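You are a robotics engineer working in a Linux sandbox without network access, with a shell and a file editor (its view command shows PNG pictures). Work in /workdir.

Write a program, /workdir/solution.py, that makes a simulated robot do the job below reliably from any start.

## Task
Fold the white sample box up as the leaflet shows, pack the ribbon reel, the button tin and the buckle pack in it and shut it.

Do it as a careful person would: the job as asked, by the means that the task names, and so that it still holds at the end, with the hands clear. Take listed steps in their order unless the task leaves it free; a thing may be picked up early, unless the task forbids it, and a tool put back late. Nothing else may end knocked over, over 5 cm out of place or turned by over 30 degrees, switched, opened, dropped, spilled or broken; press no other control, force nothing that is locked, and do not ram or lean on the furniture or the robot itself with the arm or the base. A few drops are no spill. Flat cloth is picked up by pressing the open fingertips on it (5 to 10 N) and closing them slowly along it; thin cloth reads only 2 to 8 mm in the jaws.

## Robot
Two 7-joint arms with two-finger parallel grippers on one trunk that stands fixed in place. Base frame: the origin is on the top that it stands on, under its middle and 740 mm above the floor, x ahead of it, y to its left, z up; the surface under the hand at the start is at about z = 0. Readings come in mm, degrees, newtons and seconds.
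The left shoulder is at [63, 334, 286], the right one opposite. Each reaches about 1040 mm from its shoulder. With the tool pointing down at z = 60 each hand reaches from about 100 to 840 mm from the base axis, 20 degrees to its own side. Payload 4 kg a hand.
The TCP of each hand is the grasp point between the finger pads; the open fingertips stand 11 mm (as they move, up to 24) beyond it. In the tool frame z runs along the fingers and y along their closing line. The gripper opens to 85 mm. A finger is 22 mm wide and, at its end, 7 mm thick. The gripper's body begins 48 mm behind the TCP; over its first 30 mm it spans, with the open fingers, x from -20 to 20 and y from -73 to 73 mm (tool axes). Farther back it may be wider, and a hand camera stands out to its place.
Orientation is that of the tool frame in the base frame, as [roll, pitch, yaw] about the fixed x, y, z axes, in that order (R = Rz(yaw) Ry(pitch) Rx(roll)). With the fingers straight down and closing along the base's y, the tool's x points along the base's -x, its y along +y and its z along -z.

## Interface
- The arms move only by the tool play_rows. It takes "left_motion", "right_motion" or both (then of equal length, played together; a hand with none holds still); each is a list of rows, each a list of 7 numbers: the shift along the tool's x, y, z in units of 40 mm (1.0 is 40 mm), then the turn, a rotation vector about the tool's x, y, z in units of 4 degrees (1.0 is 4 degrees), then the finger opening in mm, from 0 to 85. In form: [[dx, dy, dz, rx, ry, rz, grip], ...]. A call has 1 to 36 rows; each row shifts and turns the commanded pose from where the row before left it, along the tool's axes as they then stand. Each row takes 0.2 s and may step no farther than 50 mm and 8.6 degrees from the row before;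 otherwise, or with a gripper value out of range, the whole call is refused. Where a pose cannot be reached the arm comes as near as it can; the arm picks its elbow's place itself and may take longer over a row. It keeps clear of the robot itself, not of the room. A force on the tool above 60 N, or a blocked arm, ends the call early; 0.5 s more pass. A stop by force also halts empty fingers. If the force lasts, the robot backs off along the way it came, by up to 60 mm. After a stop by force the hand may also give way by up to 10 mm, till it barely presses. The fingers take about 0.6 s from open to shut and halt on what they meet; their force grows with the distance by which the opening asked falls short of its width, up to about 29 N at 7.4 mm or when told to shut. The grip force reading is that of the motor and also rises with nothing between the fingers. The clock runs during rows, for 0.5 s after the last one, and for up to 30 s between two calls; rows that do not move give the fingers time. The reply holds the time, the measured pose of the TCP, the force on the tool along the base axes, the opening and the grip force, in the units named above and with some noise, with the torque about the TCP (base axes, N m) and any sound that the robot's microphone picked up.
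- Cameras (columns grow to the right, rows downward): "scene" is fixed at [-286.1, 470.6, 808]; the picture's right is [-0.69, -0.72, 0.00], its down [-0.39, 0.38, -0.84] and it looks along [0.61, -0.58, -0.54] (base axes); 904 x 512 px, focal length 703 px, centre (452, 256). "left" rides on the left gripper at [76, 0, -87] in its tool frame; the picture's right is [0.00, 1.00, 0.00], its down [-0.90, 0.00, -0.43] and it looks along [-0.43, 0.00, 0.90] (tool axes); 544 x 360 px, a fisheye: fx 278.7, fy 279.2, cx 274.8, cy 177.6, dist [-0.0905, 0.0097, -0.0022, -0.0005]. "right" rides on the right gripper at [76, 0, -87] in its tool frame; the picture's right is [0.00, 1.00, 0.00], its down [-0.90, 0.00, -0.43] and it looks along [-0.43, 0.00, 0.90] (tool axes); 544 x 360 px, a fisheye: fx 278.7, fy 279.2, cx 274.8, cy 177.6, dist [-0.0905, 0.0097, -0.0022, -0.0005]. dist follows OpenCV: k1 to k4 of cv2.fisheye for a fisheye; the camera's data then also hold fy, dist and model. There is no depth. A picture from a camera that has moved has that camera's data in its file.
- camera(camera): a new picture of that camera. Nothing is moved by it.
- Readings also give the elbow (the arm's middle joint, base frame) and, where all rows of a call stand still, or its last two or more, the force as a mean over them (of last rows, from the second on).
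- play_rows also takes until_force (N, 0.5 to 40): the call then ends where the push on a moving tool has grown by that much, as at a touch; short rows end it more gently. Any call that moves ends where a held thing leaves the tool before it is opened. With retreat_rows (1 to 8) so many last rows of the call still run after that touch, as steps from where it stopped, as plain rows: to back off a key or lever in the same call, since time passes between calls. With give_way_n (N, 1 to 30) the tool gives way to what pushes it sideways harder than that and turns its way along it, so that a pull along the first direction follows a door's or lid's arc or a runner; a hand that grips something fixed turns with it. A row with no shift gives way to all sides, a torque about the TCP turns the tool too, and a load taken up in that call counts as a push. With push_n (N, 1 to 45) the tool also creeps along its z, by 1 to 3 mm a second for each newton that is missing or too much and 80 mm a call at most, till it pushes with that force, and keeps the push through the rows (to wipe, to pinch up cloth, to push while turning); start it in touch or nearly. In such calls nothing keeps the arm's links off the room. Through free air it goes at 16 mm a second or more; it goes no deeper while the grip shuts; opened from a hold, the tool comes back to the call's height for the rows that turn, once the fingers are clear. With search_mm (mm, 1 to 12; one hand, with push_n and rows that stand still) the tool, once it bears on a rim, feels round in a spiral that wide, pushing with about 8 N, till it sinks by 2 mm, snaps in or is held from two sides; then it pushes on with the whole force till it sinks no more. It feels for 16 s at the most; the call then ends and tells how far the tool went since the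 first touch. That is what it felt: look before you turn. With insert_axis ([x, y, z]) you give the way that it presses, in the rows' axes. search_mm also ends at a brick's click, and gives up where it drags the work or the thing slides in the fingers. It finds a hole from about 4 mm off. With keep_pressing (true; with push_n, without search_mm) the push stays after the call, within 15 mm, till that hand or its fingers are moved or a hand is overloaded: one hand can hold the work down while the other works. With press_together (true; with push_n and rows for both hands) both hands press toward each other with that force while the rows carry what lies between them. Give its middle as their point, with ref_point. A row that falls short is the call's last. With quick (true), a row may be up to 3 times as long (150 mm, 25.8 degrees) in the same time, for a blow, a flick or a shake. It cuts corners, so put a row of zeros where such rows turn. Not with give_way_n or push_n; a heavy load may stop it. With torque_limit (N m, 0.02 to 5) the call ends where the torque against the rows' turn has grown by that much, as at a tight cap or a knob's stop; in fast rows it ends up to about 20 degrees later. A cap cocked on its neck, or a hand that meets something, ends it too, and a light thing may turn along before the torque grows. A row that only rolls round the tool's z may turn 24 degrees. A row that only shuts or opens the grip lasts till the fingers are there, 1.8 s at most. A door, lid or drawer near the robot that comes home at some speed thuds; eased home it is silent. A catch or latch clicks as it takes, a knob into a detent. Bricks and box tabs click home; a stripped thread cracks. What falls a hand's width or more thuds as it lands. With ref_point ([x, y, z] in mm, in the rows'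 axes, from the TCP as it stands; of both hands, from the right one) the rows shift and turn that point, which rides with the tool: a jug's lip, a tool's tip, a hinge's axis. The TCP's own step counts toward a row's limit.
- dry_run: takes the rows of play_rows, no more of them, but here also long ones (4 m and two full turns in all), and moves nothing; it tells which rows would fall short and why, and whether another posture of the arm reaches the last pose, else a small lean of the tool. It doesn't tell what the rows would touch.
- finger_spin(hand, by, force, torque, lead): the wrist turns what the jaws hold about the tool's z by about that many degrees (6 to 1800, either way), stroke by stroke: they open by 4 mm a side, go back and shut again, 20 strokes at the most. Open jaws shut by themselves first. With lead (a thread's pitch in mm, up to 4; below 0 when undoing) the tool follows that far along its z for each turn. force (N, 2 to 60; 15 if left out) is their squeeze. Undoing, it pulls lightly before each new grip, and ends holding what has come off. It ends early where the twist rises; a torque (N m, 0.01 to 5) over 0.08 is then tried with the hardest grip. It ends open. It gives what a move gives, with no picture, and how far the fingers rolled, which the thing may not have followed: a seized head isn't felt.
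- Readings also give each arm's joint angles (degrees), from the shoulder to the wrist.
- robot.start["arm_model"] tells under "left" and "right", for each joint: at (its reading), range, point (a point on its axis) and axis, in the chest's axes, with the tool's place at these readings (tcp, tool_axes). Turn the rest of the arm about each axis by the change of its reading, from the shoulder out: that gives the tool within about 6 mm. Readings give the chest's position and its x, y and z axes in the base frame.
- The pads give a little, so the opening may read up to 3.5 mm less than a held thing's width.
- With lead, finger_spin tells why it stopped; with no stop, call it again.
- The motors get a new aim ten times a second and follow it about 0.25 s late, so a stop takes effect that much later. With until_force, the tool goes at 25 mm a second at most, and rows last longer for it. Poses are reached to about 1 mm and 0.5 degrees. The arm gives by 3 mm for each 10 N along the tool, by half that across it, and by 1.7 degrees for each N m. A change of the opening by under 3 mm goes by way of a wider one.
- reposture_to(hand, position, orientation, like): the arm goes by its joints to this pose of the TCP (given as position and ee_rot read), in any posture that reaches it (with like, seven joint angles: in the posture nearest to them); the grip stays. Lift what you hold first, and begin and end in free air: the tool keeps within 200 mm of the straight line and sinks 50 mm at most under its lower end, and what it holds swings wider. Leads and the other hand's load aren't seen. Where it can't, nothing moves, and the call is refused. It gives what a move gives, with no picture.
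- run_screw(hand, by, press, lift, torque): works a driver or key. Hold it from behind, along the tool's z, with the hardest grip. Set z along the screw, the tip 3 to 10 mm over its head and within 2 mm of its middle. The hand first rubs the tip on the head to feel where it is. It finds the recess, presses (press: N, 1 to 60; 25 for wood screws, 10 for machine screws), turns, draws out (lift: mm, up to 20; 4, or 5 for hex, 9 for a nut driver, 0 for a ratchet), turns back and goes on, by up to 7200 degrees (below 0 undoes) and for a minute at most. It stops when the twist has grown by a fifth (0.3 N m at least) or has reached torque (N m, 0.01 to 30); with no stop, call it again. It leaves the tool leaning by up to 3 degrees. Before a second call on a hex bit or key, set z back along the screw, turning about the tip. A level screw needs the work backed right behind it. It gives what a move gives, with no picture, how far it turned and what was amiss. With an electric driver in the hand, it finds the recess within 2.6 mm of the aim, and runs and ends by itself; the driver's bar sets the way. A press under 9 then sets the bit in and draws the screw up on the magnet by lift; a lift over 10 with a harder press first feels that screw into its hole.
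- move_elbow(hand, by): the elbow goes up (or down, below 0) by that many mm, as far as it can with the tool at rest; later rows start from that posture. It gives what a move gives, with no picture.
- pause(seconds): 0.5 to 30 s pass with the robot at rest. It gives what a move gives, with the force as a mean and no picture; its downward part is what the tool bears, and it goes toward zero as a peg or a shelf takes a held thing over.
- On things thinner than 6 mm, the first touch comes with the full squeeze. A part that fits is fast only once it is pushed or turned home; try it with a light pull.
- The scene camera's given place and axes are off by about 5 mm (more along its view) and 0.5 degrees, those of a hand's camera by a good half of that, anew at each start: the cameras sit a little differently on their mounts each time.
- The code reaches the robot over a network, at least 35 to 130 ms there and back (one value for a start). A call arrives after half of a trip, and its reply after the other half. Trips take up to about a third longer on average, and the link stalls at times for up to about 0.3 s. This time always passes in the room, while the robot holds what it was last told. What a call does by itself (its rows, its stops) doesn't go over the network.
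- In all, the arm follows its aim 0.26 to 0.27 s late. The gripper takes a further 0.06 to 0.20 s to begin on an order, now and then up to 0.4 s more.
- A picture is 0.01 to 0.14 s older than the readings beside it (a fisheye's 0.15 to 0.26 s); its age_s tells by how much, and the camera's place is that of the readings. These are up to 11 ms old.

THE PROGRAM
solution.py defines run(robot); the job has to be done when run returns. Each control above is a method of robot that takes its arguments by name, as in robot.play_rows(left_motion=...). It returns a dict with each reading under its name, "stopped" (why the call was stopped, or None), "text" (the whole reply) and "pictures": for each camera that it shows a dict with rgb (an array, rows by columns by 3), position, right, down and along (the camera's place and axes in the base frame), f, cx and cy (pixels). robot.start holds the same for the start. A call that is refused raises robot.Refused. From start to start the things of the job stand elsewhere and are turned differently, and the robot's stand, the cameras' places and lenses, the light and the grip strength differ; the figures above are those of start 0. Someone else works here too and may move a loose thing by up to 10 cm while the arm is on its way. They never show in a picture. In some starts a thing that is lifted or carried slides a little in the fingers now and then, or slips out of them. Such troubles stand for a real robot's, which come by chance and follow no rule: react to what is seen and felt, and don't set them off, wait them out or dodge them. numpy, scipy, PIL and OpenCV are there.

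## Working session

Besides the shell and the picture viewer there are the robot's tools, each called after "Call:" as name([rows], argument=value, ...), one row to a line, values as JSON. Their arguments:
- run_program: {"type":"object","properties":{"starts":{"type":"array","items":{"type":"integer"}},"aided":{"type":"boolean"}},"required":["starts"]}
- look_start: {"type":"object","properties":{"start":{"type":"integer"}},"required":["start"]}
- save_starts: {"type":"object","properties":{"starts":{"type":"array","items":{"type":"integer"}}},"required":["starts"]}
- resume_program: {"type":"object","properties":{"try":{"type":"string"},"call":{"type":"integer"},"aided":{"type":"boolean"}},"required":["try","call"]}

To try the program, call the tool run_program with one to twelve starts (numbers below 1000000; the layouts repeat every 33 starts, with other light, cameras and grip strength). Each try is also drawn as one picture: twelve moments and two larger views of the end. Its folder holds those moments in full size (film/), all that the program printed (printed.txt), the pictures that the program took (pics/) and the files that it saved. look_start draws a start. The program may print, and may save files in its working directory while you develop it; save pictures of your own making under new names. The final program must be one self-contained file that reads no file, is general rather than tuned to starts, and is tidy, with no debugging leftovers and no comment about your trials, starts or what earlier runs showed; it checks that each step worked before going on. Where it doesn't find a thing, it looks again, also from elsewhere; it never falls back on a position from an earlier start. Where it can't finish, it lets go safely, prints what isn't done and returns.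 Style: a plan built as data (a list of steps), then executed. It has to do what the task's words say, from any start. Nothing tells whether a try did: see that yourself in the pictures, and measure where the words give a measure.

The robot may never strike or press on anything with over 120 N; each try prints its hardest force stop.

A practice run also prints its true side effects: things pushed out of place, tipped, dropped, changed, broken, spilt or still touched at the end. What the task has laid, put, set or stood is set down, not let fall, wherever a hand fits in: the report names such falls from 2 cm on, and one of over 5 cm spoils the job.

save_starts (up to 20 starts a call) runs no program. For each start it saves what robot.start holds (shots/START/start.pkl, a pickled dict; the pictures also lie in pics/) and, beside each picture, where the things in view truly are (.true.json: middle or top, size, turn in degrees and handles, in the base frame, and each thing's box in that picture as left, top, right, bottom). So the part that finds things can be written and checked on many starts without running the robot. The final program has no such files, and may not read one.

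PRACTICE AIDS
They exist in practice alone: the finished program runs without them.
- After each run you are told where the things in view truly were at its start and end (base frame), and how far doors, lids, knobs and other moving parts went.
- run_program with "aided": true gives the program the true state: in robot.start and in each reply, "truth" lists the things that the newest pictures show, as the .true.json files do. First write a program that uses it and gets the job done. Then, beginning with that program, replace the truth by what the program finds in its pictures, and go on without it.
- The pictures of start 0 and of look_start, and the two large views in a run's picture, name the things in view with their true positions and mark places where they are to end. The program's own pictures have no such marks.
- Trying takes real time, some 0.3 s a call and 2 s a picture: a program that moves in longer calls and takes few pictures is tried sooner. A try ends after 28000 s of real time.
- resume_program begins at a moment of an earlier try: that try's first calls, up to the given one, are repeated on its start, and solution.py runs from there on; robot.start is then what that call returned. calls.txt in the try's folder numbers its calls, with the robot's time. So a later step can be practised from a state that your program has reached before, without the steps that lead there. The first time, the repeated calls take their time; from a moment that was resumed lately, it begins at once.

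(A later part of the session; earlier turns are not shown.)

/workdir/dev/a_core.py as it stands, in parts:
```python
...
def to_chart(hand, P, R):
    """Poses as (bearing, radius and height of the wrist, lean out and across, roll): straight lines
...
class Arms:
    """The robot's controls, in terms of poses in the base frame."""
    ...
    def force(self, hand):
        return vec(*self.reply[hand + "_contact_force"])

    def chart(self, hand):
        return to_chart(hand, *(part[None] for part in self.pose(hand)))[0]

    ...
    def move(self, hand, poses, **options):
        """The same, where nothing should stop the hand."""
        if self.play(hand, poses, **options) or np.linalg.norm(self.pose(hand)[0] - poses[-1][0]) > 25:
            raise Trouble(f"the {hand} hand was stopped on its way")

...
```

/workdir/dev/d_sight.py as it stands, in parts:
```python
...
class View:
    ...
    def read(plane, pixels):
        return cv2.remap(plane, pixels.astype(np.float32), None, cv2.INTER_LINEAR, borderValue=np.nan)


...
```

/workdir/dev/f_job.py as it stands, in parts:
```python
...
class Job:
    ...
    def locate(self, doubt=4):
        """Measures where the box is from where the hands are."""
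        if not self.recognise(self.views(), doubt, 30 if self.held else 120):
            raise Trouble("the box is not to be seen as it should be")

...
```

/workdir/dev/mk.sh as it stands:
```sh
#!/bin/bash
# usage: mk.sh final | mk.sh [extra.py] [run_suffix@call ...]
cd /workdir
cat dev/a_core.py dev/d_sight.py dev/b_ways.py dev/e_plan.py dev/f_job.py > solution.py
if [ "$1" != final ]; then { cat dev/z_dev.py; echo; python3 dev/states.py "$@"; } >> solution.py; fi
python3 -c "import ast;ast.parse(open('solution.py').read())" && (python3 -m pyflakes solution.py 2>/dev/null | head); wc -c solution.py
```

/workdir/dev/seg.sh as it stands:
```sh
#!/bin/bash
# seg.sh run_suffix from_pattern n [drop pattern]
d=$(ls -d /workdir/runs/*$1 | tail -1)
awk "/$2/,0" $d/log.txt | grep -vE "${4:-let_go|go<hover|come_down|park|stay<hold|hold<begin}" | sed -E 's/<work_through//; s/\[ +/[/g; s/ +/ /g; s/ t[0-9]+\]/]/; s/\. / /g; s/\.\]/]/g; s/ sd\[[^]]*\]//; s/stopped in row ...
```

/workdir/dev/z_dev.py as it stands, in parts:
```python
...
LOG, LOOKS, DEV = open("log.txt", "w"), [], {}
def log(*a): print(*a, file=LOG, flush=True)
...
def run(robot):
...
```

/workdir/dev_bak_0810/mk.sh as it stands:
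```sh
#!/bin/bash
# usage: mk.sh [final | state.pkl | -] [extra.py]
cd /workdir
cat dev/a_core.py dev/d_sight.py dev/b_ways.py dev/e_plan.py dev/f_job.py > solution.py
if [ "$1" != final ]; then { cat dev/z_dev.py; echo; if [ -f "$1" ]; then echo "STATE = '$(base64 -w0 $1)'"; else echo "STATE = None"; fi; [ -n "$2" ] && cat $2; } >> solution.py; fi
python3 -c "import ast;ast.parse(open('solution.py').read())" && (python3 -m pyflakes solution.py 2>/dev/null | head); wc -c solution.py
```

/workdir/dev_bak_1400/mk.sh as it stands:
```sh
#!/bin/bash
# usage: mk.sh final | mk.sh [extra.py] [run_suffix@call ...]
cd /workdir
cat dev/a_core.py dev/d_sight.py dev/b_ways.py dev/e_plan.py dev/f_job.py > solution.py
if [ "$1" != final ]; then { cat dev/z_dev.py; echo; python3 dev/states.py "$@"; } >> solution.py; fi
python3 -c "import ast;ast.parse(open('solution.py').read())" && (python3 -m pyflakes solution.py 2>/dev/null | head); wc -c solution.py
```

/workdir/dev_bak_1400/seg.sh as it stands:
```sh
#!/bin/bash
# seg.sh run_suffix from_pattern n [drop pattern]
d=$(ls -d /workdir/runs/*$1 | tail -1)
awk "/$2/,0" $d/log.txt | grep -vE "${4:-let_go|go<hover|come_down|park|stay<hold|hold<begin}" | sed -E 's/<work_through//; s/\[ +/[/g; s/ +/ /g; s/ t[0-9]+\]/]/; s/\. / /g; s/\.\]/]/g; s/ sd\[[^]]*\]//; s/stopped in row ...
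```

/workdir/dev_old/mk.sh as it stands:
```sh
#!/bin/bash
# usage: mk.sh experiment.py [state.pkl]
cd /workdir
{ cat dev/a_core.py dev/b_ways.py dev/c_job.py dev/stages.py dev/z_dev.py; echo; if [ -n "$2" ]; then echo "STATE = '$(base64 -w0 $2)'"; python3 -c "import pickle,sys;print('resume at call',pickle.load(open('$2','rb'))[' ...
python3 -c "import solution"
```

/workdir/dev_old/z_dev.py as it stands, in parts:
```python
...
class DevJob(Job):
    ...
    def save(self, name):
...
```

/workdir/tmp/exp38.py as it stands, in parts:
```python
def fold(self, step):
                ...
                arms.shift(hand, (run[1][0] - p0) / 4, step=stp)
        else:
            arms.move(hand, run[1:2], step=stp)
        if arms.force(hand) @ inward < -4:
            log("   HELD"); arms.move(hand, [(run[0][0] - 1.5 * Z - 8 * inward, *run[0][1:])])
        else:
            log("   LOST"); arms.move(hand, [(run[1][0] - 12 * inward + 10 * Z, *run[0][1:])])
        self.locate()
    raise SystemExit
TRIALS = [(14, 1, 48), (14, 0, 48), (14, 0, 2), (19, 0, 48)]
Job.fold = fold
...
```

```bash
cd /workdir; W=150 dev/seg.sh 075_start55 "" 90 'search|likeliest|reach|release|park'
```

```text
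 [274] go<hover L[-2.2 133.5 124.4] F[-0 -0.2 -0.3] g0 E57/75 | lbe=83 ls=90 lfe=90 front=89 top=91 inner=89 rs=90 rbe=81 rfe=90 box[285 -297 -172]
 fit@278 share 0.90 n319 moved[-0.2 0 -0.1] ERR[0.3 -0.1 -0.5] 
 [279] move<come_down L[0.5 131.2 63.7] F[-0 -0.3 -0.1] g0 E42/74 | 
 [281] touch<come_down L[-1 156.5 28.5] F[-0.1 -0.3 0.5] g0 E46/75 touch | 
 [282] stay<hold L[-1 160.4 26.9] F[0.5 -4.9 13.7] g0 E40/75 H21 | box[286 -302 -172]
 [283] hold<begin L[-0.9 160.1 26.6] F[-0.2 -4.4 27.5] g0 E37/75 H28 | 
 [284] hold<begin L[-0.8 159.5 27.8] F[0.3 -1.8 2.5] g0 E35/75 H2 STOP row 1 (left hand): the arm was blocked (hand on something outside); the command
 [285] stay<hold L[-1.1 163.7 26.1] F[0.8 -5.5 14.8] g0 E30/75 H22 | box[287 -306 -172]
 [286] hold<begin L[-1 163.5 25.9] F[1.1 -1.7 23.1] g0 E25/75 H23 | 
 [287] go<hover R[118.4 255 136.4] F[-0 -0.2 0.1] g61 H28 | 
 fit@290 share 0.77 n255 moved[2.5 -8.9 -0.1] ERR[0.7 0.1 -0.6] 
 [292] move<begin R[118 254.8 46.4] F[-0.4 -0.8 -1 ] g61 H28 | 
== trial 14 1 48
 [293] move<fold R[118.3 257.2 46.3] F[0 0.3 0.3] g61 H28 | 
 [296] touch<fold R[113.7 256.5 21.6] F[0 0 -0.4] g61 H27 touch | 
 [297] fold R[104.6 257.2 20.9] F[9.3 1.4 3.8] g62 H27 | 
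 [298] fold R[102.9 257.9 20.5] F[10.7 1.4 2.5] g62 H26 | 
 [299] fold R[102.4 258.4 20.8] F[10.9 1.5 3 ] g62 H26 | 
 [300] fold R[100.9 258.8 20.7] F[12.4 2.3 5.9] g63 H28 | 
 R in box [0.4 99.8 -6.6 100 -0.4 0.5 0.5 -6.6 -99.8]
 [301] fold R[99.5 259.3 22 ] F[11.8 3.5 -0.4] g62 H28 | rw=2
 [302] fold R[99.2 259.2 24.7] F[12.1 5 -1.1] g62 H27 | rw=6
 [303] fold R[98.2 259.2 27.1] F[11.9 2.9 -1.1] g62 H28 | rw=8
 [304] fold R[98 258.7 29.9] F[9.7 3.6 -0.9] g62 H27 | rw=11
 HELD
 [305] move<fold R[103.6 256.7 21.9] F[0.1 0.4 -0.1] g61 H28 | rw=1
 fit@308 share 0.73 n183 moved[0.7 -0.2 1.3] ERR[0.4 -0.1 -0.3] 
== trial 14 0 48
 [309] move<fold R[119.1 254.3 46.6] F[-0.3 -0.7 0.6] g61 H27 | 
 [313] touch<fold R[113.2 256.8 21.4] F[0.6 -0.2 -0.3] g61 H27 touch | 
 [314] fold R[105.6 256.2 20.9] F[10.3 -1.3 7.8] g62 H28 | 
 [315] fold R[105.3 256.3 20.9] F[12.4 1.9 4.1] g62 H27 | 
 R in box [0.9 99.8 -6.8 100 -1 -0.3 -0.3 -6.8 -99.8]
 [316] move<fold R[102.6 257.1 29.8] F[9.4 3.4 -0.7] g62 H27 | rw=12
 HELD
 [317] move<fold R[108.4 256 22.5] F[-0.8 0.5 -0.3] g61 H27 | rw=1
 fit@320 share 0.76 n180 moved[-0.1 -0.3 0.5] ERR[0.3 -0.4 0.2] 
== trial 14 0 2
 [321] move<fold R[118.1 254.7 47.3] F[0.3 -0 0.1] g61 H26 | 
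 [324] touch<fold R[113.3 256.5 21.4] F[-0.3 0.1 -0.2] g61 H27 touch | 
 [325] fold R[104.7 257.2 20.6] F[10.7 -0.6 2.4] g62 H26 | 
 [326] fold R[104.4 257.2 20.5] F[12.2 0.3 4.1] g62 H28 | 
 R in box [0.2 99.8 -6.3 100 -0.2 0 0 -6.3 -99.8]
 [327] move<fold R[101.7 258.8 30 ] F[11.8 1.8 -2.2] g62 H28 | rw=13
 HELD
 [328] move<fold R[106.4 255.9 21.6] F[-0.6 1.9 2.1] g61 H28 | rw=0
 fit@331 share 0.70 n175 moved[-0.8 -0.2 0.8] ERR[0.5 0.3 0 ] 
 fit@331 share 0.70 n175 moved[2.8 -0.3 -0.5] ERR[-0 0.3 0.2] 
 fit@331 share 0.72 n174 moved[1.5 -0.3 -0.3] ERR[0.1 0.3 0.1] 
== trial 19 0 48
 [332] move<fold R[119.3 256.6 45.1] F[0.4 -0.1 1 ] g61 H29 | 
 [334] touch<fold R[114.6 256.3 21.4] F[-0 -0.1 -0.3] g61 H27 touch | 
 [335] fold R[105.1 255.9 20.9] F[9.3 0.7 4.1] g62 H28 | 
 [336] fold R[103.3 256.5 20.2] F[16 3.1 5.4] g63 H28 | 
 [337] fold R[101.6 257.3 20.5] F[15.7 2.1 3.7] g63 H29 | box[287 -307 -169]
 [338] fold R[99.9 257.8 20.5] F[16 3.5 2.7] g63 H28 | 
 [339] fold R[99.2 258.1 20.3] F[16.9 4.4 3.6] g63 H29 | 
 R in box [-0.1 99.8 -6.3 100 0.1 0.2 0.2 -6.3 -99.8]
 [340] move<fold R[96.4 258.9 29.7] F[14.7 5.5 -1.4] g63 H27 | rw=12
 HELD
 [341] move<fold R[99.4 256.7 21.4] F[-0.5 1.9 1.9] g61 H28 | rw=0
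 fit@344 share 0.78 n180 moved[-0.4 0.2 1.8] ERR[0.1 -0.5 -0.2] 
```

```bash
cd /workdir; python3 - <<'E'
s=open('tmp/exp38.py').read()
a=s.index("        if cut:"); b=s.index("    raise SystemExit")
s=s[:a]+'''        for part in cut:
            arms.move(hand, run[part[0]:part[1]], step=stp)
        if arms.force(hand) @ inward < -3:
            log("   HELD"); break
        log("   LOST"); arms.move(hand, [(run[-1][0] + 30 * Z, *run[0][1:])])
        self.locate()
'''+s[b:]
s=s.replace("TRIALS = [(14, 1, 48), (14, 0, 48), (14, 0, 2), (19, 0, 48)]","TRIALS = [(14, [(1,5)], 48), (14, [(1,5)], 48), (14, [(1,3),(3,5)], 48), (14, [(1,2),(2,3),(3,4),(4,5)], 48)]")
open('tmp/exp38.py','w').write(s)
E
dev/mk.sh tmp/exp38.py 070_start55@273
```

```text
220436 solution.py
```

Call:
resume_program(try="070_start55", call=293, aided=true)

```text
start 55: the program ran to its end; ended at 516 s after 66 calls; force stops 0; side effects: trim box lid is still touched; trim box right dust is still touched; picture: runs/076_start55/film.png
truly, at the start (base frame, mm): white sample box middle [120.0, 161.0, 2.0], turned 176.0 degrees; ribbon reel middle [213.0, 630.0, 19.0], turned -165.0 degrees; white sample box inside top [120.0, 159.0, 3.0], turned 176.0 degrees; button tin middle [235.0, 547.0, 18.0], turned -165.0 degrees; buckle pack middle [261.0, 453.0, 18.0], turned -165.0 degrees; sample box leaflet middle [502.0, 124.0, 133.0], turned -110.0 degrees; teal t-shirt middle [528.0, 604.0, 36.0]; sample basket middle [520.0, 600.0, 30.0], turned -90.0 degrees; white sample box left back ear middle [235.0, 42.0, 2.0], turned to 0.0 degrees (shut 90.0, open 0.0); white sample box left side middle [242.0, 154.0, 2.0], turned to 0.0 degrees (shut 90.0, open 0.0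); white sample box left lid wing middle [218.0, -68.0, 2.0], turned to 0.0 degrees (shut 90.0, open 0.0); white sample box left front ear middle [249.0, 266.0, 2.0], turned to -0.0 degrees (shut 90.0, open 0.0); white sample box back wall middle [113.0, 49.0, 2.0], turned to -0.0 degrees (shut 90.0, open 0.0); white sample box lid middle [107.0, -58.0, 2.0], turned to 0.0 degrees (shut 90.0, open 0.0); trimmings board middle [238.0, 538.0, 5.0], turned -165.0 degrees; white sample box front wall middle [127.0, 273.0, 2.0], turned to -0.0 degrees (shut 90.0, open 0.0)
truly, at the end (base frame, mm): white sample box middle [287.0, -307.0, 2.0], turned -170.0 degrees; ribbon reel middle [213.0, 630.0, 19.0], turned -165.0 degrees; buckle pack middle [261.0, 453.0, 18.0], turned -165.0 degrees; white sample box back wall middle [307.0, -417.0, 1.0], turned to -0.1 degrees (shut 90.0, open 0.0); white sample box right lid wing middle [227.0, -544.0, 18.0], turned to 58.7 degrees (shut 90.0, open 0.0); white sample box lid middle [327.0, -522.0, 1.0], turned to 0.1 degrees (shut 90.0, open 0.0); white sample box right back ear middle [236.0, -405.0, 27.0], turned to 81.7 degrees (shut 90.0, open 0.0); white sample box left back ear middle [370.0, -380.0, 27.0], turned to 82.9 degrees (shut 90.0, open 0.0); white sample box lid flap middle [345.0, -623.0, 2.0], turned to 0.0 degrees (shut 90.0, open 0.0); white sample box left lid wing middle [437.0, -505.0, 2.0], turned to 0.3 degrees (shut 90.0, open 0.0); white sample box right side middle [192.0, -324.0, 27.0], turned to 90.7 degrees (shut 90.0, open 0.0); white sample box left side middle [382.0, -289.0, 27.0], turned to 90.0 degrees (shut 90.0, open 0.0); checked neckerchief middle [542.0, -419.0, 21.0]; white sample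 box wall top middle [272.0, -225.0, 53.0], turned to 90.5 degrees (shut 90.0, open 0.0); white sample box front wall middle [271.0, -221.0, 27.0], turned to 89.4 degrees (shut 90.0, open 0.0)
truly, parts that move: white sample box left back ear turns from 90 (shut) to 0 (open) degrees: 0 at the start, 0 to 83 on the way, 82.9 at the end; white sample box left side turns from 90 (shut) to 0 (open) degrees: 0 at the start, 0 to 90.1 on the way, 90 at the end; white sample box left lid wing turns from 90 (shut) to 0 (open) degrees: 0 at the start, 0 to 0.3 on the way, 0.3 at the end; white sample box left front ear turns from 90 (shut) to 0 (open) degrees: -0 at the start, -0 to -0 on the way, -0 at the end; white sample box back wall turns from 90 (shut) to 0 (open) degrees: -0 at the start, -0.1 to -0 on the way, -0.1 at the end; white sample box lid turns from 90 (shut) to 0 (open) degrees: 0 at the start, 0 to 0.1 on the way, 0.1 at the end; white sample box front wall turns from 90 (shut) to 0 (open) degrees: -0 at the start, -0 to 89.4 on the way, 89.4 at the end; white sample box wall top turns from 90 (shut) to 0 (open) degrees: 90.6 at the start, 90.5 to 90.6 on the way, 90.5 at the end
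calls 339 t516 cpu6 slides 0 maxerr 1.0 short 0
```

```bash
cd /workdir; W=150 dev/seg.sh 076_start55 "== trial" 90 'search|likeliest|reach|release|park|fit@'
```

```text
== trial 14 [(1, 5)] 48
 [293] move<fold R[118 256.7 46.2] F[-0.4 0.5 1 ] g61 H28 | 
 [295] touch<fold R[113.6 256.6 21.5] F[-0.3 0.1 0 ] g61 H27 touch | 
 [296] fold R[105.3 257.6 21 ] F[8.5 -0.2 3.5] g62 H26 | 
 [297] fold R[103.8 258 20.8] F[11 0.8 3.2] g62 H27 | 
 [298] fold R[102.7 258.7 20.8] F[11.6 0.4 2.8] g62 H26 | 
 R in box [0.3 99.8 -7 100 -0.3 0.7 0.7 -7 -99.8]
 [299] move<fold R[81.2 257.3 53.7] F[-0.4 0.5 -1.1] g61 H28 | 
 LOST
 [300] move<fold R[84.3 257.8 82.7] F[-0.2 0.1 -0.2] g61 H27 | 
== trial 14 [(1, 5)] 48
 [304] move<fold R[119 256.6 47.2] F[-0.6 0.2 0 ] g61 H27 | 
 [307] touch<fold R[113.4 257.1 21.5] F[0.1 0.3 0.4] g61 H27 touch | 
 [308] fold R[105.3 257.1 20.8] F[10.5 1.4 2.6] g62 H28 | 
 [309] fold R[104.7 257.3 20.6] F[12.5 2.3 3 ] g63 H27 | 
 R in box [0.4 99.8 -6.8 100 -0.4 0.2 0.2 -6.8 -99.8]
 [310] move<fold R[81.7 257.3 53.7] F[0 0.2 0.1] g61 H27 | 
 LOST
 [311] move<fold R[86.3 257.3 83.3] F[1 -0.5 0 ] g61 H26 | 
== trial 14 [(1, 3), (3, 5)] 48
 [315] move<fold R[119.6 255.4 45.4] F[-0.4 1 -0.2] g61 H27 | 
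 [318] touch<fold R[113.2 255.7 21.2] F[-0.7 -0.1 0.3] g61 H27 touch | 
 [319] fold R[105.2 256.3 20.8] F[6.7 0.7 3.2] g62 H27 | 
 [320] fold R[103.1 257.1 20.7] F[10.4 2.6 2.3] g62 H28 | 
 [321] fold R[102.7 257.5 20.2] F[13.1 1.1 3.4] g62 H29 | 
 R in box [0.1 99.8 -5.9 100 -0.1 0.2 0.2 -5.9 -99.8]
 [322] move<fold R[96.2 257.5 39.3] F[12.3 1.2 0.2] g62 H28 | rw=24
 [323] move<fold R[80.7 255.4 53.7] F[0.2 0.5 -0.7] g61 H28 | rw=11
 LOST
 [324] move<fold R[85.7 258.5 83 ] F[0.2 -0.7 -0.1] g61 H28 | 
== trial 14 [(1, 2), (2, 3), (3, 4), (4, 5)] 48
 [328] move<fold R[116.3 254.8 45.9] F[0.3 0 0 ] g61 H28 | 
 [332] touch<fold R[112 256.2 21.5] F[-0.6 0.3 -0.6] g61 H28 touch | 
 [333] fold R[103.6 257.1 21.1] F[9.7 -0.1 3.6] g62 H28 | 
 [334] fold R[103.3 257.1 20.9] F[11.5 -0.6 3.3] g62 H27 | 
 [335] fold R[102.5 257.4 20.4] F[14.8 1.5 2.7] g63 H27 | 
 R in box [0.9 99.8 -6.6 100 -0.9 -0.3 -0.3 -6.6 -99.8]
 [336] move<fold R[100 257.1 31.1] F[10.9 2.3 1.4] g62 H27 | rw=24
 [337] move<fold R[95.8 256.8 39.2] F[6.9 2.4 0.2] g62 H28 | rw=37
 [338] move<fold R[89.4 257.1 47.3] F[3.3 0.3 -2.2] g61 H28 | rw=51
 [339] move<fold R[85.3 256.8 53.9] F[3.7 0.5 -1.6] g61 H27 | rw=59
 HELD
```

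```bash
cd /workdir; sed -i 's/^TRIALS = .*/TRIALS = [(14, [(1,5)], 3), (14, [(1,5)], 1.5)]/' tmp/exp38.py; dev/mk.sh tmp/exp38.py 070_start55@273
```

```text
220374 solution.py
```

Call:
resume_program(try="070_start55", call=293, aided=true)

```text
start 55: the program ran to its end; ended at 483 s after 25 calls; force stops 0; side effects: trim box lid is still touched; trim box right dust is still touched; picture: runs/077_start55/film.png
truly, at the start (base frame, mm): white sample box middle [120.0, 161.0, 2.0], turned 176.0 degrees; ribbon reel middle [213.0, 630.0, 19.0], turned -165.0 degrees; white sample box inside top [120.0, 159.0, 3.0], turned 176.0 degrees; button tin middle [235.0, 547.0, 18.0], turned -165.0 degrees; buckle pack middle [261.0, 453.0, 18.0], turned -165.0 degrees; sample box leaflet middle [502.0, 124.0, 133.0], turned -110.0 degrees; teal t-shirt middle [528.0, 604.0, 36.0]; sample basket middle [520.0, 600.0, 30.0], turned -90.0 degrees; white sample box left back ear middle [235.0, 42.0, 2.0], turned to 0.0 degrees (shut 90.0, open 0.0); white sample box left side middle [242.0, 154.0, 2.0], turned to 0.0 degrees (shut 90.0, open 0.0); white sample box left lid wing middle [218.0, -68.0, 2.0], turned to 0.0 degrees (shut 90.0, open 0.0); white sample box left front ear middle [249.0, 266.0, 2.0], turned to -0.0 degrees (shut 90.0, open 0.0); white sample box back wall middle [113.0, 49.0, 2.0], turned to -0.0 degrees (shut 90.0, open 0.0); white sample box lid middle [107.0, -58.0, 2.0], turned to 0.0 degrees (shut 90.0, open 0.0); trimmings board middle [238.0, 538.0, 5.0], turned -165.0 degrees; white sample box front wall middle [127.0, 273.0, 2.0], turned to -0.0 degrees (shut 90.0, open 0.0)
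truly, at the end (base frame, mm): white sample box middle [287.0, -303.0, 2.0], turned -171.0 degrees; ribbon reel middle [213.0, 630.0, 19.0], turned -165.0 degrees; buckle pack middle [261.0, 453.0, 18.0], turned -165.0 degrees; white sample box back wall middle [304.0, -414.0, 1.0], turned to -0.2 degrees (shut 90.0, open 0.0); white sample box right lid wing middle [217.0, -539.0, 17.0], turned to 50.2 degrees (shut 90.0, open 0.0); white sample box lid middle [320.0, -520.0, 1.0], turned to 0.2 degrees (shut 90.0, open 0.0); white sample box right back ear middle [233.0, -400.0, 27.0], turned to 81.4 degrees (shut 90.0, open 0.0); white sample box left back ear middle [367.0, -379.0, 27.0], turned to 83.0 degrees (shut 90.0, open 0.0); white sample box lid flap middle [335.0, -621.0, 2.0], turned to 0.1 degrees (shut 90.0, open 0.0); white sample box left lid wing middle [431.0, -507.0, 2.0], turned to 0.3 degrees (shut 90.0, open 0.0); white sample box right side middle [192.0, -317.0, 27.0], turned to 90.0 degrees (shut 90.0, open 0.0); white sample box left side middle [383.0, -289.0, 27.0], turned to 90.1 degrees (shut 90.0, open 0.0); white sample box inner wall middle [275.0, -224.0, 27.0], turned to 88.7 degrees (shut 90.0, open 0.0); checked neckerchief middle [542.0, -419.0, 21.0]; white sample box wall top middle [275.0, -220.0, 53.0], turned to 90.5 degrees (shut 90.0, open 0.0); white sample box front wall middle [274.0, -217.0, 27.0], turned to 89.4 degrees (shut 90.0, open 0.0)
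truly, parts that move: white sample box left back ear turns from 90 (shut) to 0 (open) degrees: 0 at the start, 0 to 83 on the way, 83 at the end; white sample box left side turns from 90 (shut) to 0 (open) degrees: 0 at the start, 0 to 90.1 on the way, 90.1 at the end; white sample box left lid wing turns from 90 (shut) to 0 (open) degrees: 0 at the start, 0 to 0.3 on the way, 0.3 at the end; white sample box left front ear turns from 90 (shut) to 0 (open) degrees: -0 at the start, -0 to -0 on the way, -0 at the end; white sample box back wall turns from 90 (shut) to 0 (open) degrees: -0 at the start, -0.2 to -0 on the way, -0.2 at the end; white sample box lid turns from 90 (shut) to 0 (open) degrees: 0 at the start, 0 to 0.2 on the way, 0.2 at the end; white sample box front wall turns from 90 (shut) to 0 (open) degrees: -0 at the start, -0 to 89.4 on the way, 89.4 at the end; white sample box wall top turns from 90 (shut) to 0 (open) degrees: 90.6 at the start, 90.5 to 90.6 on the way, 90.5 at the end
calls 298 t483 cpu4 slides 0 maxerr 1.0 short 0
```

```bash
cd /workdir; W=150 dev/seg.sh 077_start55 "== trial" 90 'search|likeliest|reach|release|park|fit@'
```

```text
== trial 14 [(1, 5)] 3
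 [290] move<fold R[118.5 256.4 45.7] F[0.6 0.2 0.5] g60 H36 | 
 [293] touch<fold R[113.5 256.8 21.7] F[0.8 0.4 0.8] g60 H37 touch | 
 [294] fold R[105.1 256.1 20.7] F[9.1 -0.1 3.8] g62 H36 | 
 [295] fold R[103.1 257.6 20.7] F[10.5 1.6 3.7] g63 H36 | 
 [296] fold R[101.5 258.9 21.1] F[12.7 2.7 1.1] g63 H37 | 
 [297] fold R[101.4 258.9 20.7] F[12 2.8 4.1] g63 H36 | 
 R in box [0.2 99.8 -6.6 100 -0.2 0 0 -6.6 -99.8]
 [298] move<fold R[83.8 258.4 54.1] F[12.3 3 6 ] g63 H38 | rw=50
 HELD
```

```bash
cd /workdir; cat > tmp/exp39.py <<'E'
DEV["joints"] = 1
plain_route = Arms.route
def route(self, hand, *a, **k):
    r = plain_route(self, hand, *a, **k)
    if r:
        C = to_chart(hand, np.array([p for p, _ in r]), np.array([R for _, R in r]))
        log("   route", hand, len(r), self.chart(hand).round(), "J", self.reply[hand + "_joint angles"], *[c.round() for c in C[::6]], C[-1].round())
    return r
Arms.route = route
def release(self): raise SystemExit
Job.release = release
DEV["until"] = lambda job, todo: todo[0].name != "ribbon reel"
E
dev/mk.sh tmp/exp39.py 070_start55@657
```

```text
219407 solution.py
```

Call:
resume_program(try="070_start55", call=657, aided=true)

```text
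start 55: the program ran to its end; ended at 984 s after 26 calls; force stops 0; side effects: none; picture: runs/078_start55/film.png
truly, at the start (base frame, mm): white sample box middle [120.0, 161.0, 2.0], turned 176.0 degrees; ribbon reel middle [213.0, 630.0, 19.0], turned -165.0 degrees; white sample box inside top [120.0, 159.0, 3.0], turned 176.0 degrees; button tin middle [235.0, 547.0, 18.0], turned -165.0 degrees; buckle pack middle [261.0, 453.0, 18.0], turned -165.0 degrees; sample box leaflet middle [502.0, 124.0, 133.0], turned -110.0 degrees; teal t-shirt middle [528.0, 604.0, 36.0]; sample basket middle [520.0, 600.0, 30.0], turned -90.0 degrees; white sample box left back ear middle [235.0, 42.0, 2.0], turned to 0.0 degrees (shut 90.0, open 0.0); white sample box left side middle [242.0, 154.0, 2.0], turned to 0.0 degrees (shut 90.0, open 0.0); white sample box left lid wing middle [218.0, -68.0, 2.0], turned to 0.0 degrees (shut 90.0, open 0.0); white sample box left front ear middle [249.0, 266.0, 2.0], turned to -0.0 degrees (shut 90.0, open 0.0); white sample box back wall middle [113.0, 49.0, 2.0], turned to -0.0 degrees (shut 90.0, open 0.0); white sample box lid middle [107.0, -58.0, 2.0], turned to 0.0 degrees (shut 90.0, open 0.0); trimmings board middle [238.0, 538.0, 5.0], turned -165.0 degrees; white sample box front wall middle [127.0, 273.0, 2.0], turned to -0.0 degrees (shut 90.0, open 0.0)
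truly, at the end (base frame, mm): white sample box middle [284.0, -278.0, 2.0], turned -167.0 degrees; ribbon reel middle [320.0, -260.0, 13.0], turned -93.0 degrees; white sample box inside top [284.0, -280.0, 3.0], turned -167.0 degrees; button tin middle [235.0, 547.0, 18.0], turned -165.0 degrees; buckle pack middle [261.0, 453.0, 18.0], turned -165.0 degrees; white sample box left side middle [378.0, -257.0, 27.0], turned to 89.1 degrees (shut 90.0, open 0.0); white sample box wall top middle [265.0, -197.0, 53.0], turned to 88.9 degrees (shut 90.0, open 0.0); white sample box inner wall middle [266.0, -201.0, 28.0], turned to 90.3 degrees (shut 90.0, open 0.0); white sample box front wall middle [265.0, -194.0, 27.0], turned to 89.4 degrees (shut 90.0, open 0.0); white sample box left back ear middle [370.0, -348.0, 27.0], turned to 83.2 degrees (shut 90.0, open 0.0); white sample box right side middle [189.0, -300.0, 27.0], turned to 89.1 degrees (shut 90.0, open 0.0); white sample box back wall middle [308.0, -387.0, 8.0], turned to 15.7 degrees (shut 90.0, open 0.0); white sample box right back ear middle [236.0, -379.0, 27.0], turned to 81.7 degrees (shut 90.0, open 0.0); white sample box lid flap middle [347.0, -561.0, 93.0], turned to 65.6 degrees (shut 90.0, open 0.0); white sample box left lid wing middle [416.0, -462.0, 63.0], turned to 97.9 degrees (shut 90.0, open 0.0); white sample box lid middle [330.0, -485.0, 44.0], turned to 4.7 degrees (shut 90.0, open 0.0)
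truly, parts that move: white sample box left back ear turns from 90 (shut) to 0 (open) degrees: 0 at the start, 0 to 83.3 on the way, 83.2 at the end; white sample box left side turns from 90 (shut) to 0 (open) degrees: 0 at the start, 0 to 90.1 on the way, 89.1 at the end; white sample box left lid wing turns from 90 (shut) to 0 (open) degrees: 0 at the start, 0 to 168 on the way, 97.9 at the end; white sample box left front ear turns from 90 (shut) to 0 (open) degrees: -0 at the start, -0 to -0 on the way, -0 at the end; white sample box back wall turns from 90 (shut) to 0 (open) degrees: -0 at the start, -0.2 to 51.2 on the way, 15.7 at the end; white sample box lid turns from 90 (shut) to 0 (open) degrees: 0 at the start, 0 to 19.3 on the way, 4.7 at the end; white sample box front wall turns from 90 (shut) to 0 (open) degrees: -0 at the start, -0 to 89.9 on the way, 89.4 at the end; white sample box wall top turns from 90 (shut) to 0 (open) degrees: 90.6 at the start, 88.9 to 90.7 on the way, 88.9 at the end
calls 683 t983 cpu7 slides 0 maxerr 0.5 short 0
```

```bash
cd /workdir; W=400 dev/seg.sh 078_start55 "" 90 'search|likeliest|fit@'
```

```text
== pack: ribbon reel at call 657, box [283.3 -278 192.6]
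 [658] let_go<pack L[44.5 -46 50.2] F[-0 -0.2 -0.6] g0 J[78 47 9 88 -14 34 16] | lbe=83 ls=89 lw=98 lfe=90 back=16 lid=5 front=89 top=89 flap=66 inner=90 rs=89 rbe=82 rw=96 rfe=90 box[284 -278 -167]
 [659] let_go<pack L[42.8 -49 71.4] F[-0.6 0.1 -0.1] g0 J[78 44 9 88 -13 35 15] | 
 route left 30 [-73 526 373 -13 1 -5] J [78.2, 44.5, 9.1, 88.5, -12.9, 35.2, 15.1] [-70 516 405 -12 1 -4] [-53 452 602 -8 1 -1] [-24 417 589 -6 0 13] [8 389 535 -4 0 29] [39 360 482 -2 0 44] [63 338 440 -0 -0 57]
 [660] go<hover L[-129.9 -903 133.5] F[0.2 0.2 -0.6] g76 E160/3 J[-16 30 66 123 -37 51 -15] | 
 [661] raise_elbow<go E49/3 J[-41 20 29 122 -14 42 -41] | 
 [662] move<reach L[-129.2 -903.9 130.6] F[0.3 0.4 1.2] g76 J[-41 20 28 122 -15 41 -40] | 
 find ribbon reel@663 [215 627 0] score 0.88 true [213.0, 630.0, 19.0] yaw -165.0 tilt 0
 [664] move<pick_up L[-130.6 -898.4 99.6] F[0.2 -0.3 -1 ] g76 J[-42 24 26 125 -18 35 -38] | 
 [665] move<reach L[-132.6 -898.1 59.7] F[-0.5 0.1 -0.2] g76 J[-46 30 22 127 -24 27 -34] | 
 [666] move<reach L[-131.3 -897.4 58.7] F[-0.2 0.2 -0.1] g76 J[-46 30 22 127 -24 27 -33] | 
 [667] pick_up<pack L[-131.9 -897.7 30.8] F[-0.3 -0.1 0.3] g76 J[-50 34 17 128 -27 22 -30] | 
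 [668] close<pick_up L[-131.9 -897.7 31.1] F[-0 -0.1 0.3] g52 J[-50 34 17 128 -27 22 -30] | 
 [669] pick_up<pack L[-131.4 -896.7 105.3] F[0.9 -0.1 0 ] g52 J[-43 23 26 125 -17 36 -39] | 
 route right 8 [12 269 463 -1 42 1] J [18.1, 8.7, 7.5, 130.8, 54.0, 53.8, -36.6] [6 284 482 -1 36 1] [-27 373 601 -0 3 1] [-30 380 610 -0 -0 1]
 [670] park<make_room R[-49.8 258.5 301.4] F[0.2 -0.6 -0.1] g60 J[-13 10 21 96 -4 74 6] | 
 route left 42 [63 334 415 0 0 58] J [-43.0, 23.2, 25.6, 124.6, -17.5, 35.6, -39.0] [57 338 425 1 -0 56] [22 362 485 4 -3 43] [-12 386 545 7 -6 31] [-47 410 605 10 -9 18] [-82 434 666 13 -12 6] [-84 509 616 9 -9 -27] [-61 621 481 1 -1 -74] [-66 646 437 -0 -0 -101]
 [671] go<hover L[-60.9 -69.2 195 ] F[-0.1 -0.2 -0.4] g52 E120/16 J[46 53 -47 58 38 84 46] | 
 [672] go<hover L[-43.3 -8.9 126.4] F[0.3 -0.5 -1.3] g52 E128/19 J[49 64 -52 50 46 82 80] | 
 [673] raise_elbow<go E36/19 J[61 56 -13 51 12 74 96] | 
 [677] move<pack L[-44.1 -8.9 98.7] F[-0.1 0.1 -0.9] g52 J[61 58 -13 53 12 70 95] | 
 [678] move<reach L[-44.6 -7.9 49 ] F[0.3 -0.6 0.3] g52 J[60 61 -13 56 13 65 95] | 
 [679] move<reach L[-43.7 -9.8 50 ] F[-0.2 0.8 -0.5] g52 J[60 60 -14 56 13 64 95] | 
 [680] touch<pack L[-43 -9.1 25.5] F[0.2 -0 -0.2] g52 J[60 62 -13 57 13 62 95] touch | 
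 [681] set_gap<pack L[-43 -9.2 25.4] F[0.2 0 0.1] g62 J[60 62 -13 57 13 62 95] | 
 [682] pack L[-41.8 -9.5 113.3] F[-0.9 -0.2 -0.5] g62 J[60 56 -15 53 12 72 95] | 
 find ribbon reel@683 [321.6 -259.3 0 ] score 0.86 true [320.0, -260.0, 13.0] yaw -93.0 tilt 0
```

```bash
cd /workdir; ls runs/070_start55/pics | tail -20 | head -12; python3 - <<'E'
import glob, json, numpy as np
from PIL import Image
fs=sorted(glob.glob('runs/070_start55/pics/*.png'))
sel=fs[-9:]
print(sel)
ims=[Image.open(f).resize((544,360)) if 'scene' not in f else Image.open(f).resize((544,308)) for f in sel[-6:]]
W=Image.new('RGB',(544*3,720))
for i,im in enumerate(ims): W.paste(im,(544*(i%3),360*(i//3)))
W.save('tmp/v.png')
E
```

```text
806_scene.json
806_scene.png
808_left.json
808_left.png
810_right.json
810_right.png
811_scene.json
811_scene.png
813_left.json
813_left.png
815_right.json
815_right.png
['runs/070_start55/pics/808_left.png', 'runs/070_start55/pics/810_right.png', 'runs/070_start55/pics/811_scene.png', 'runs/070_start55/pics/813_left.png', 'runs/070_start55/pics/815_right.png', 'runs/070_start55/pics/816_scene.png', 'runs/070_start55/pics/818_left.png', 'runs/070_start55/pics/820_right.png', 'runs/070_start55/pics/821_scene.png']
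```

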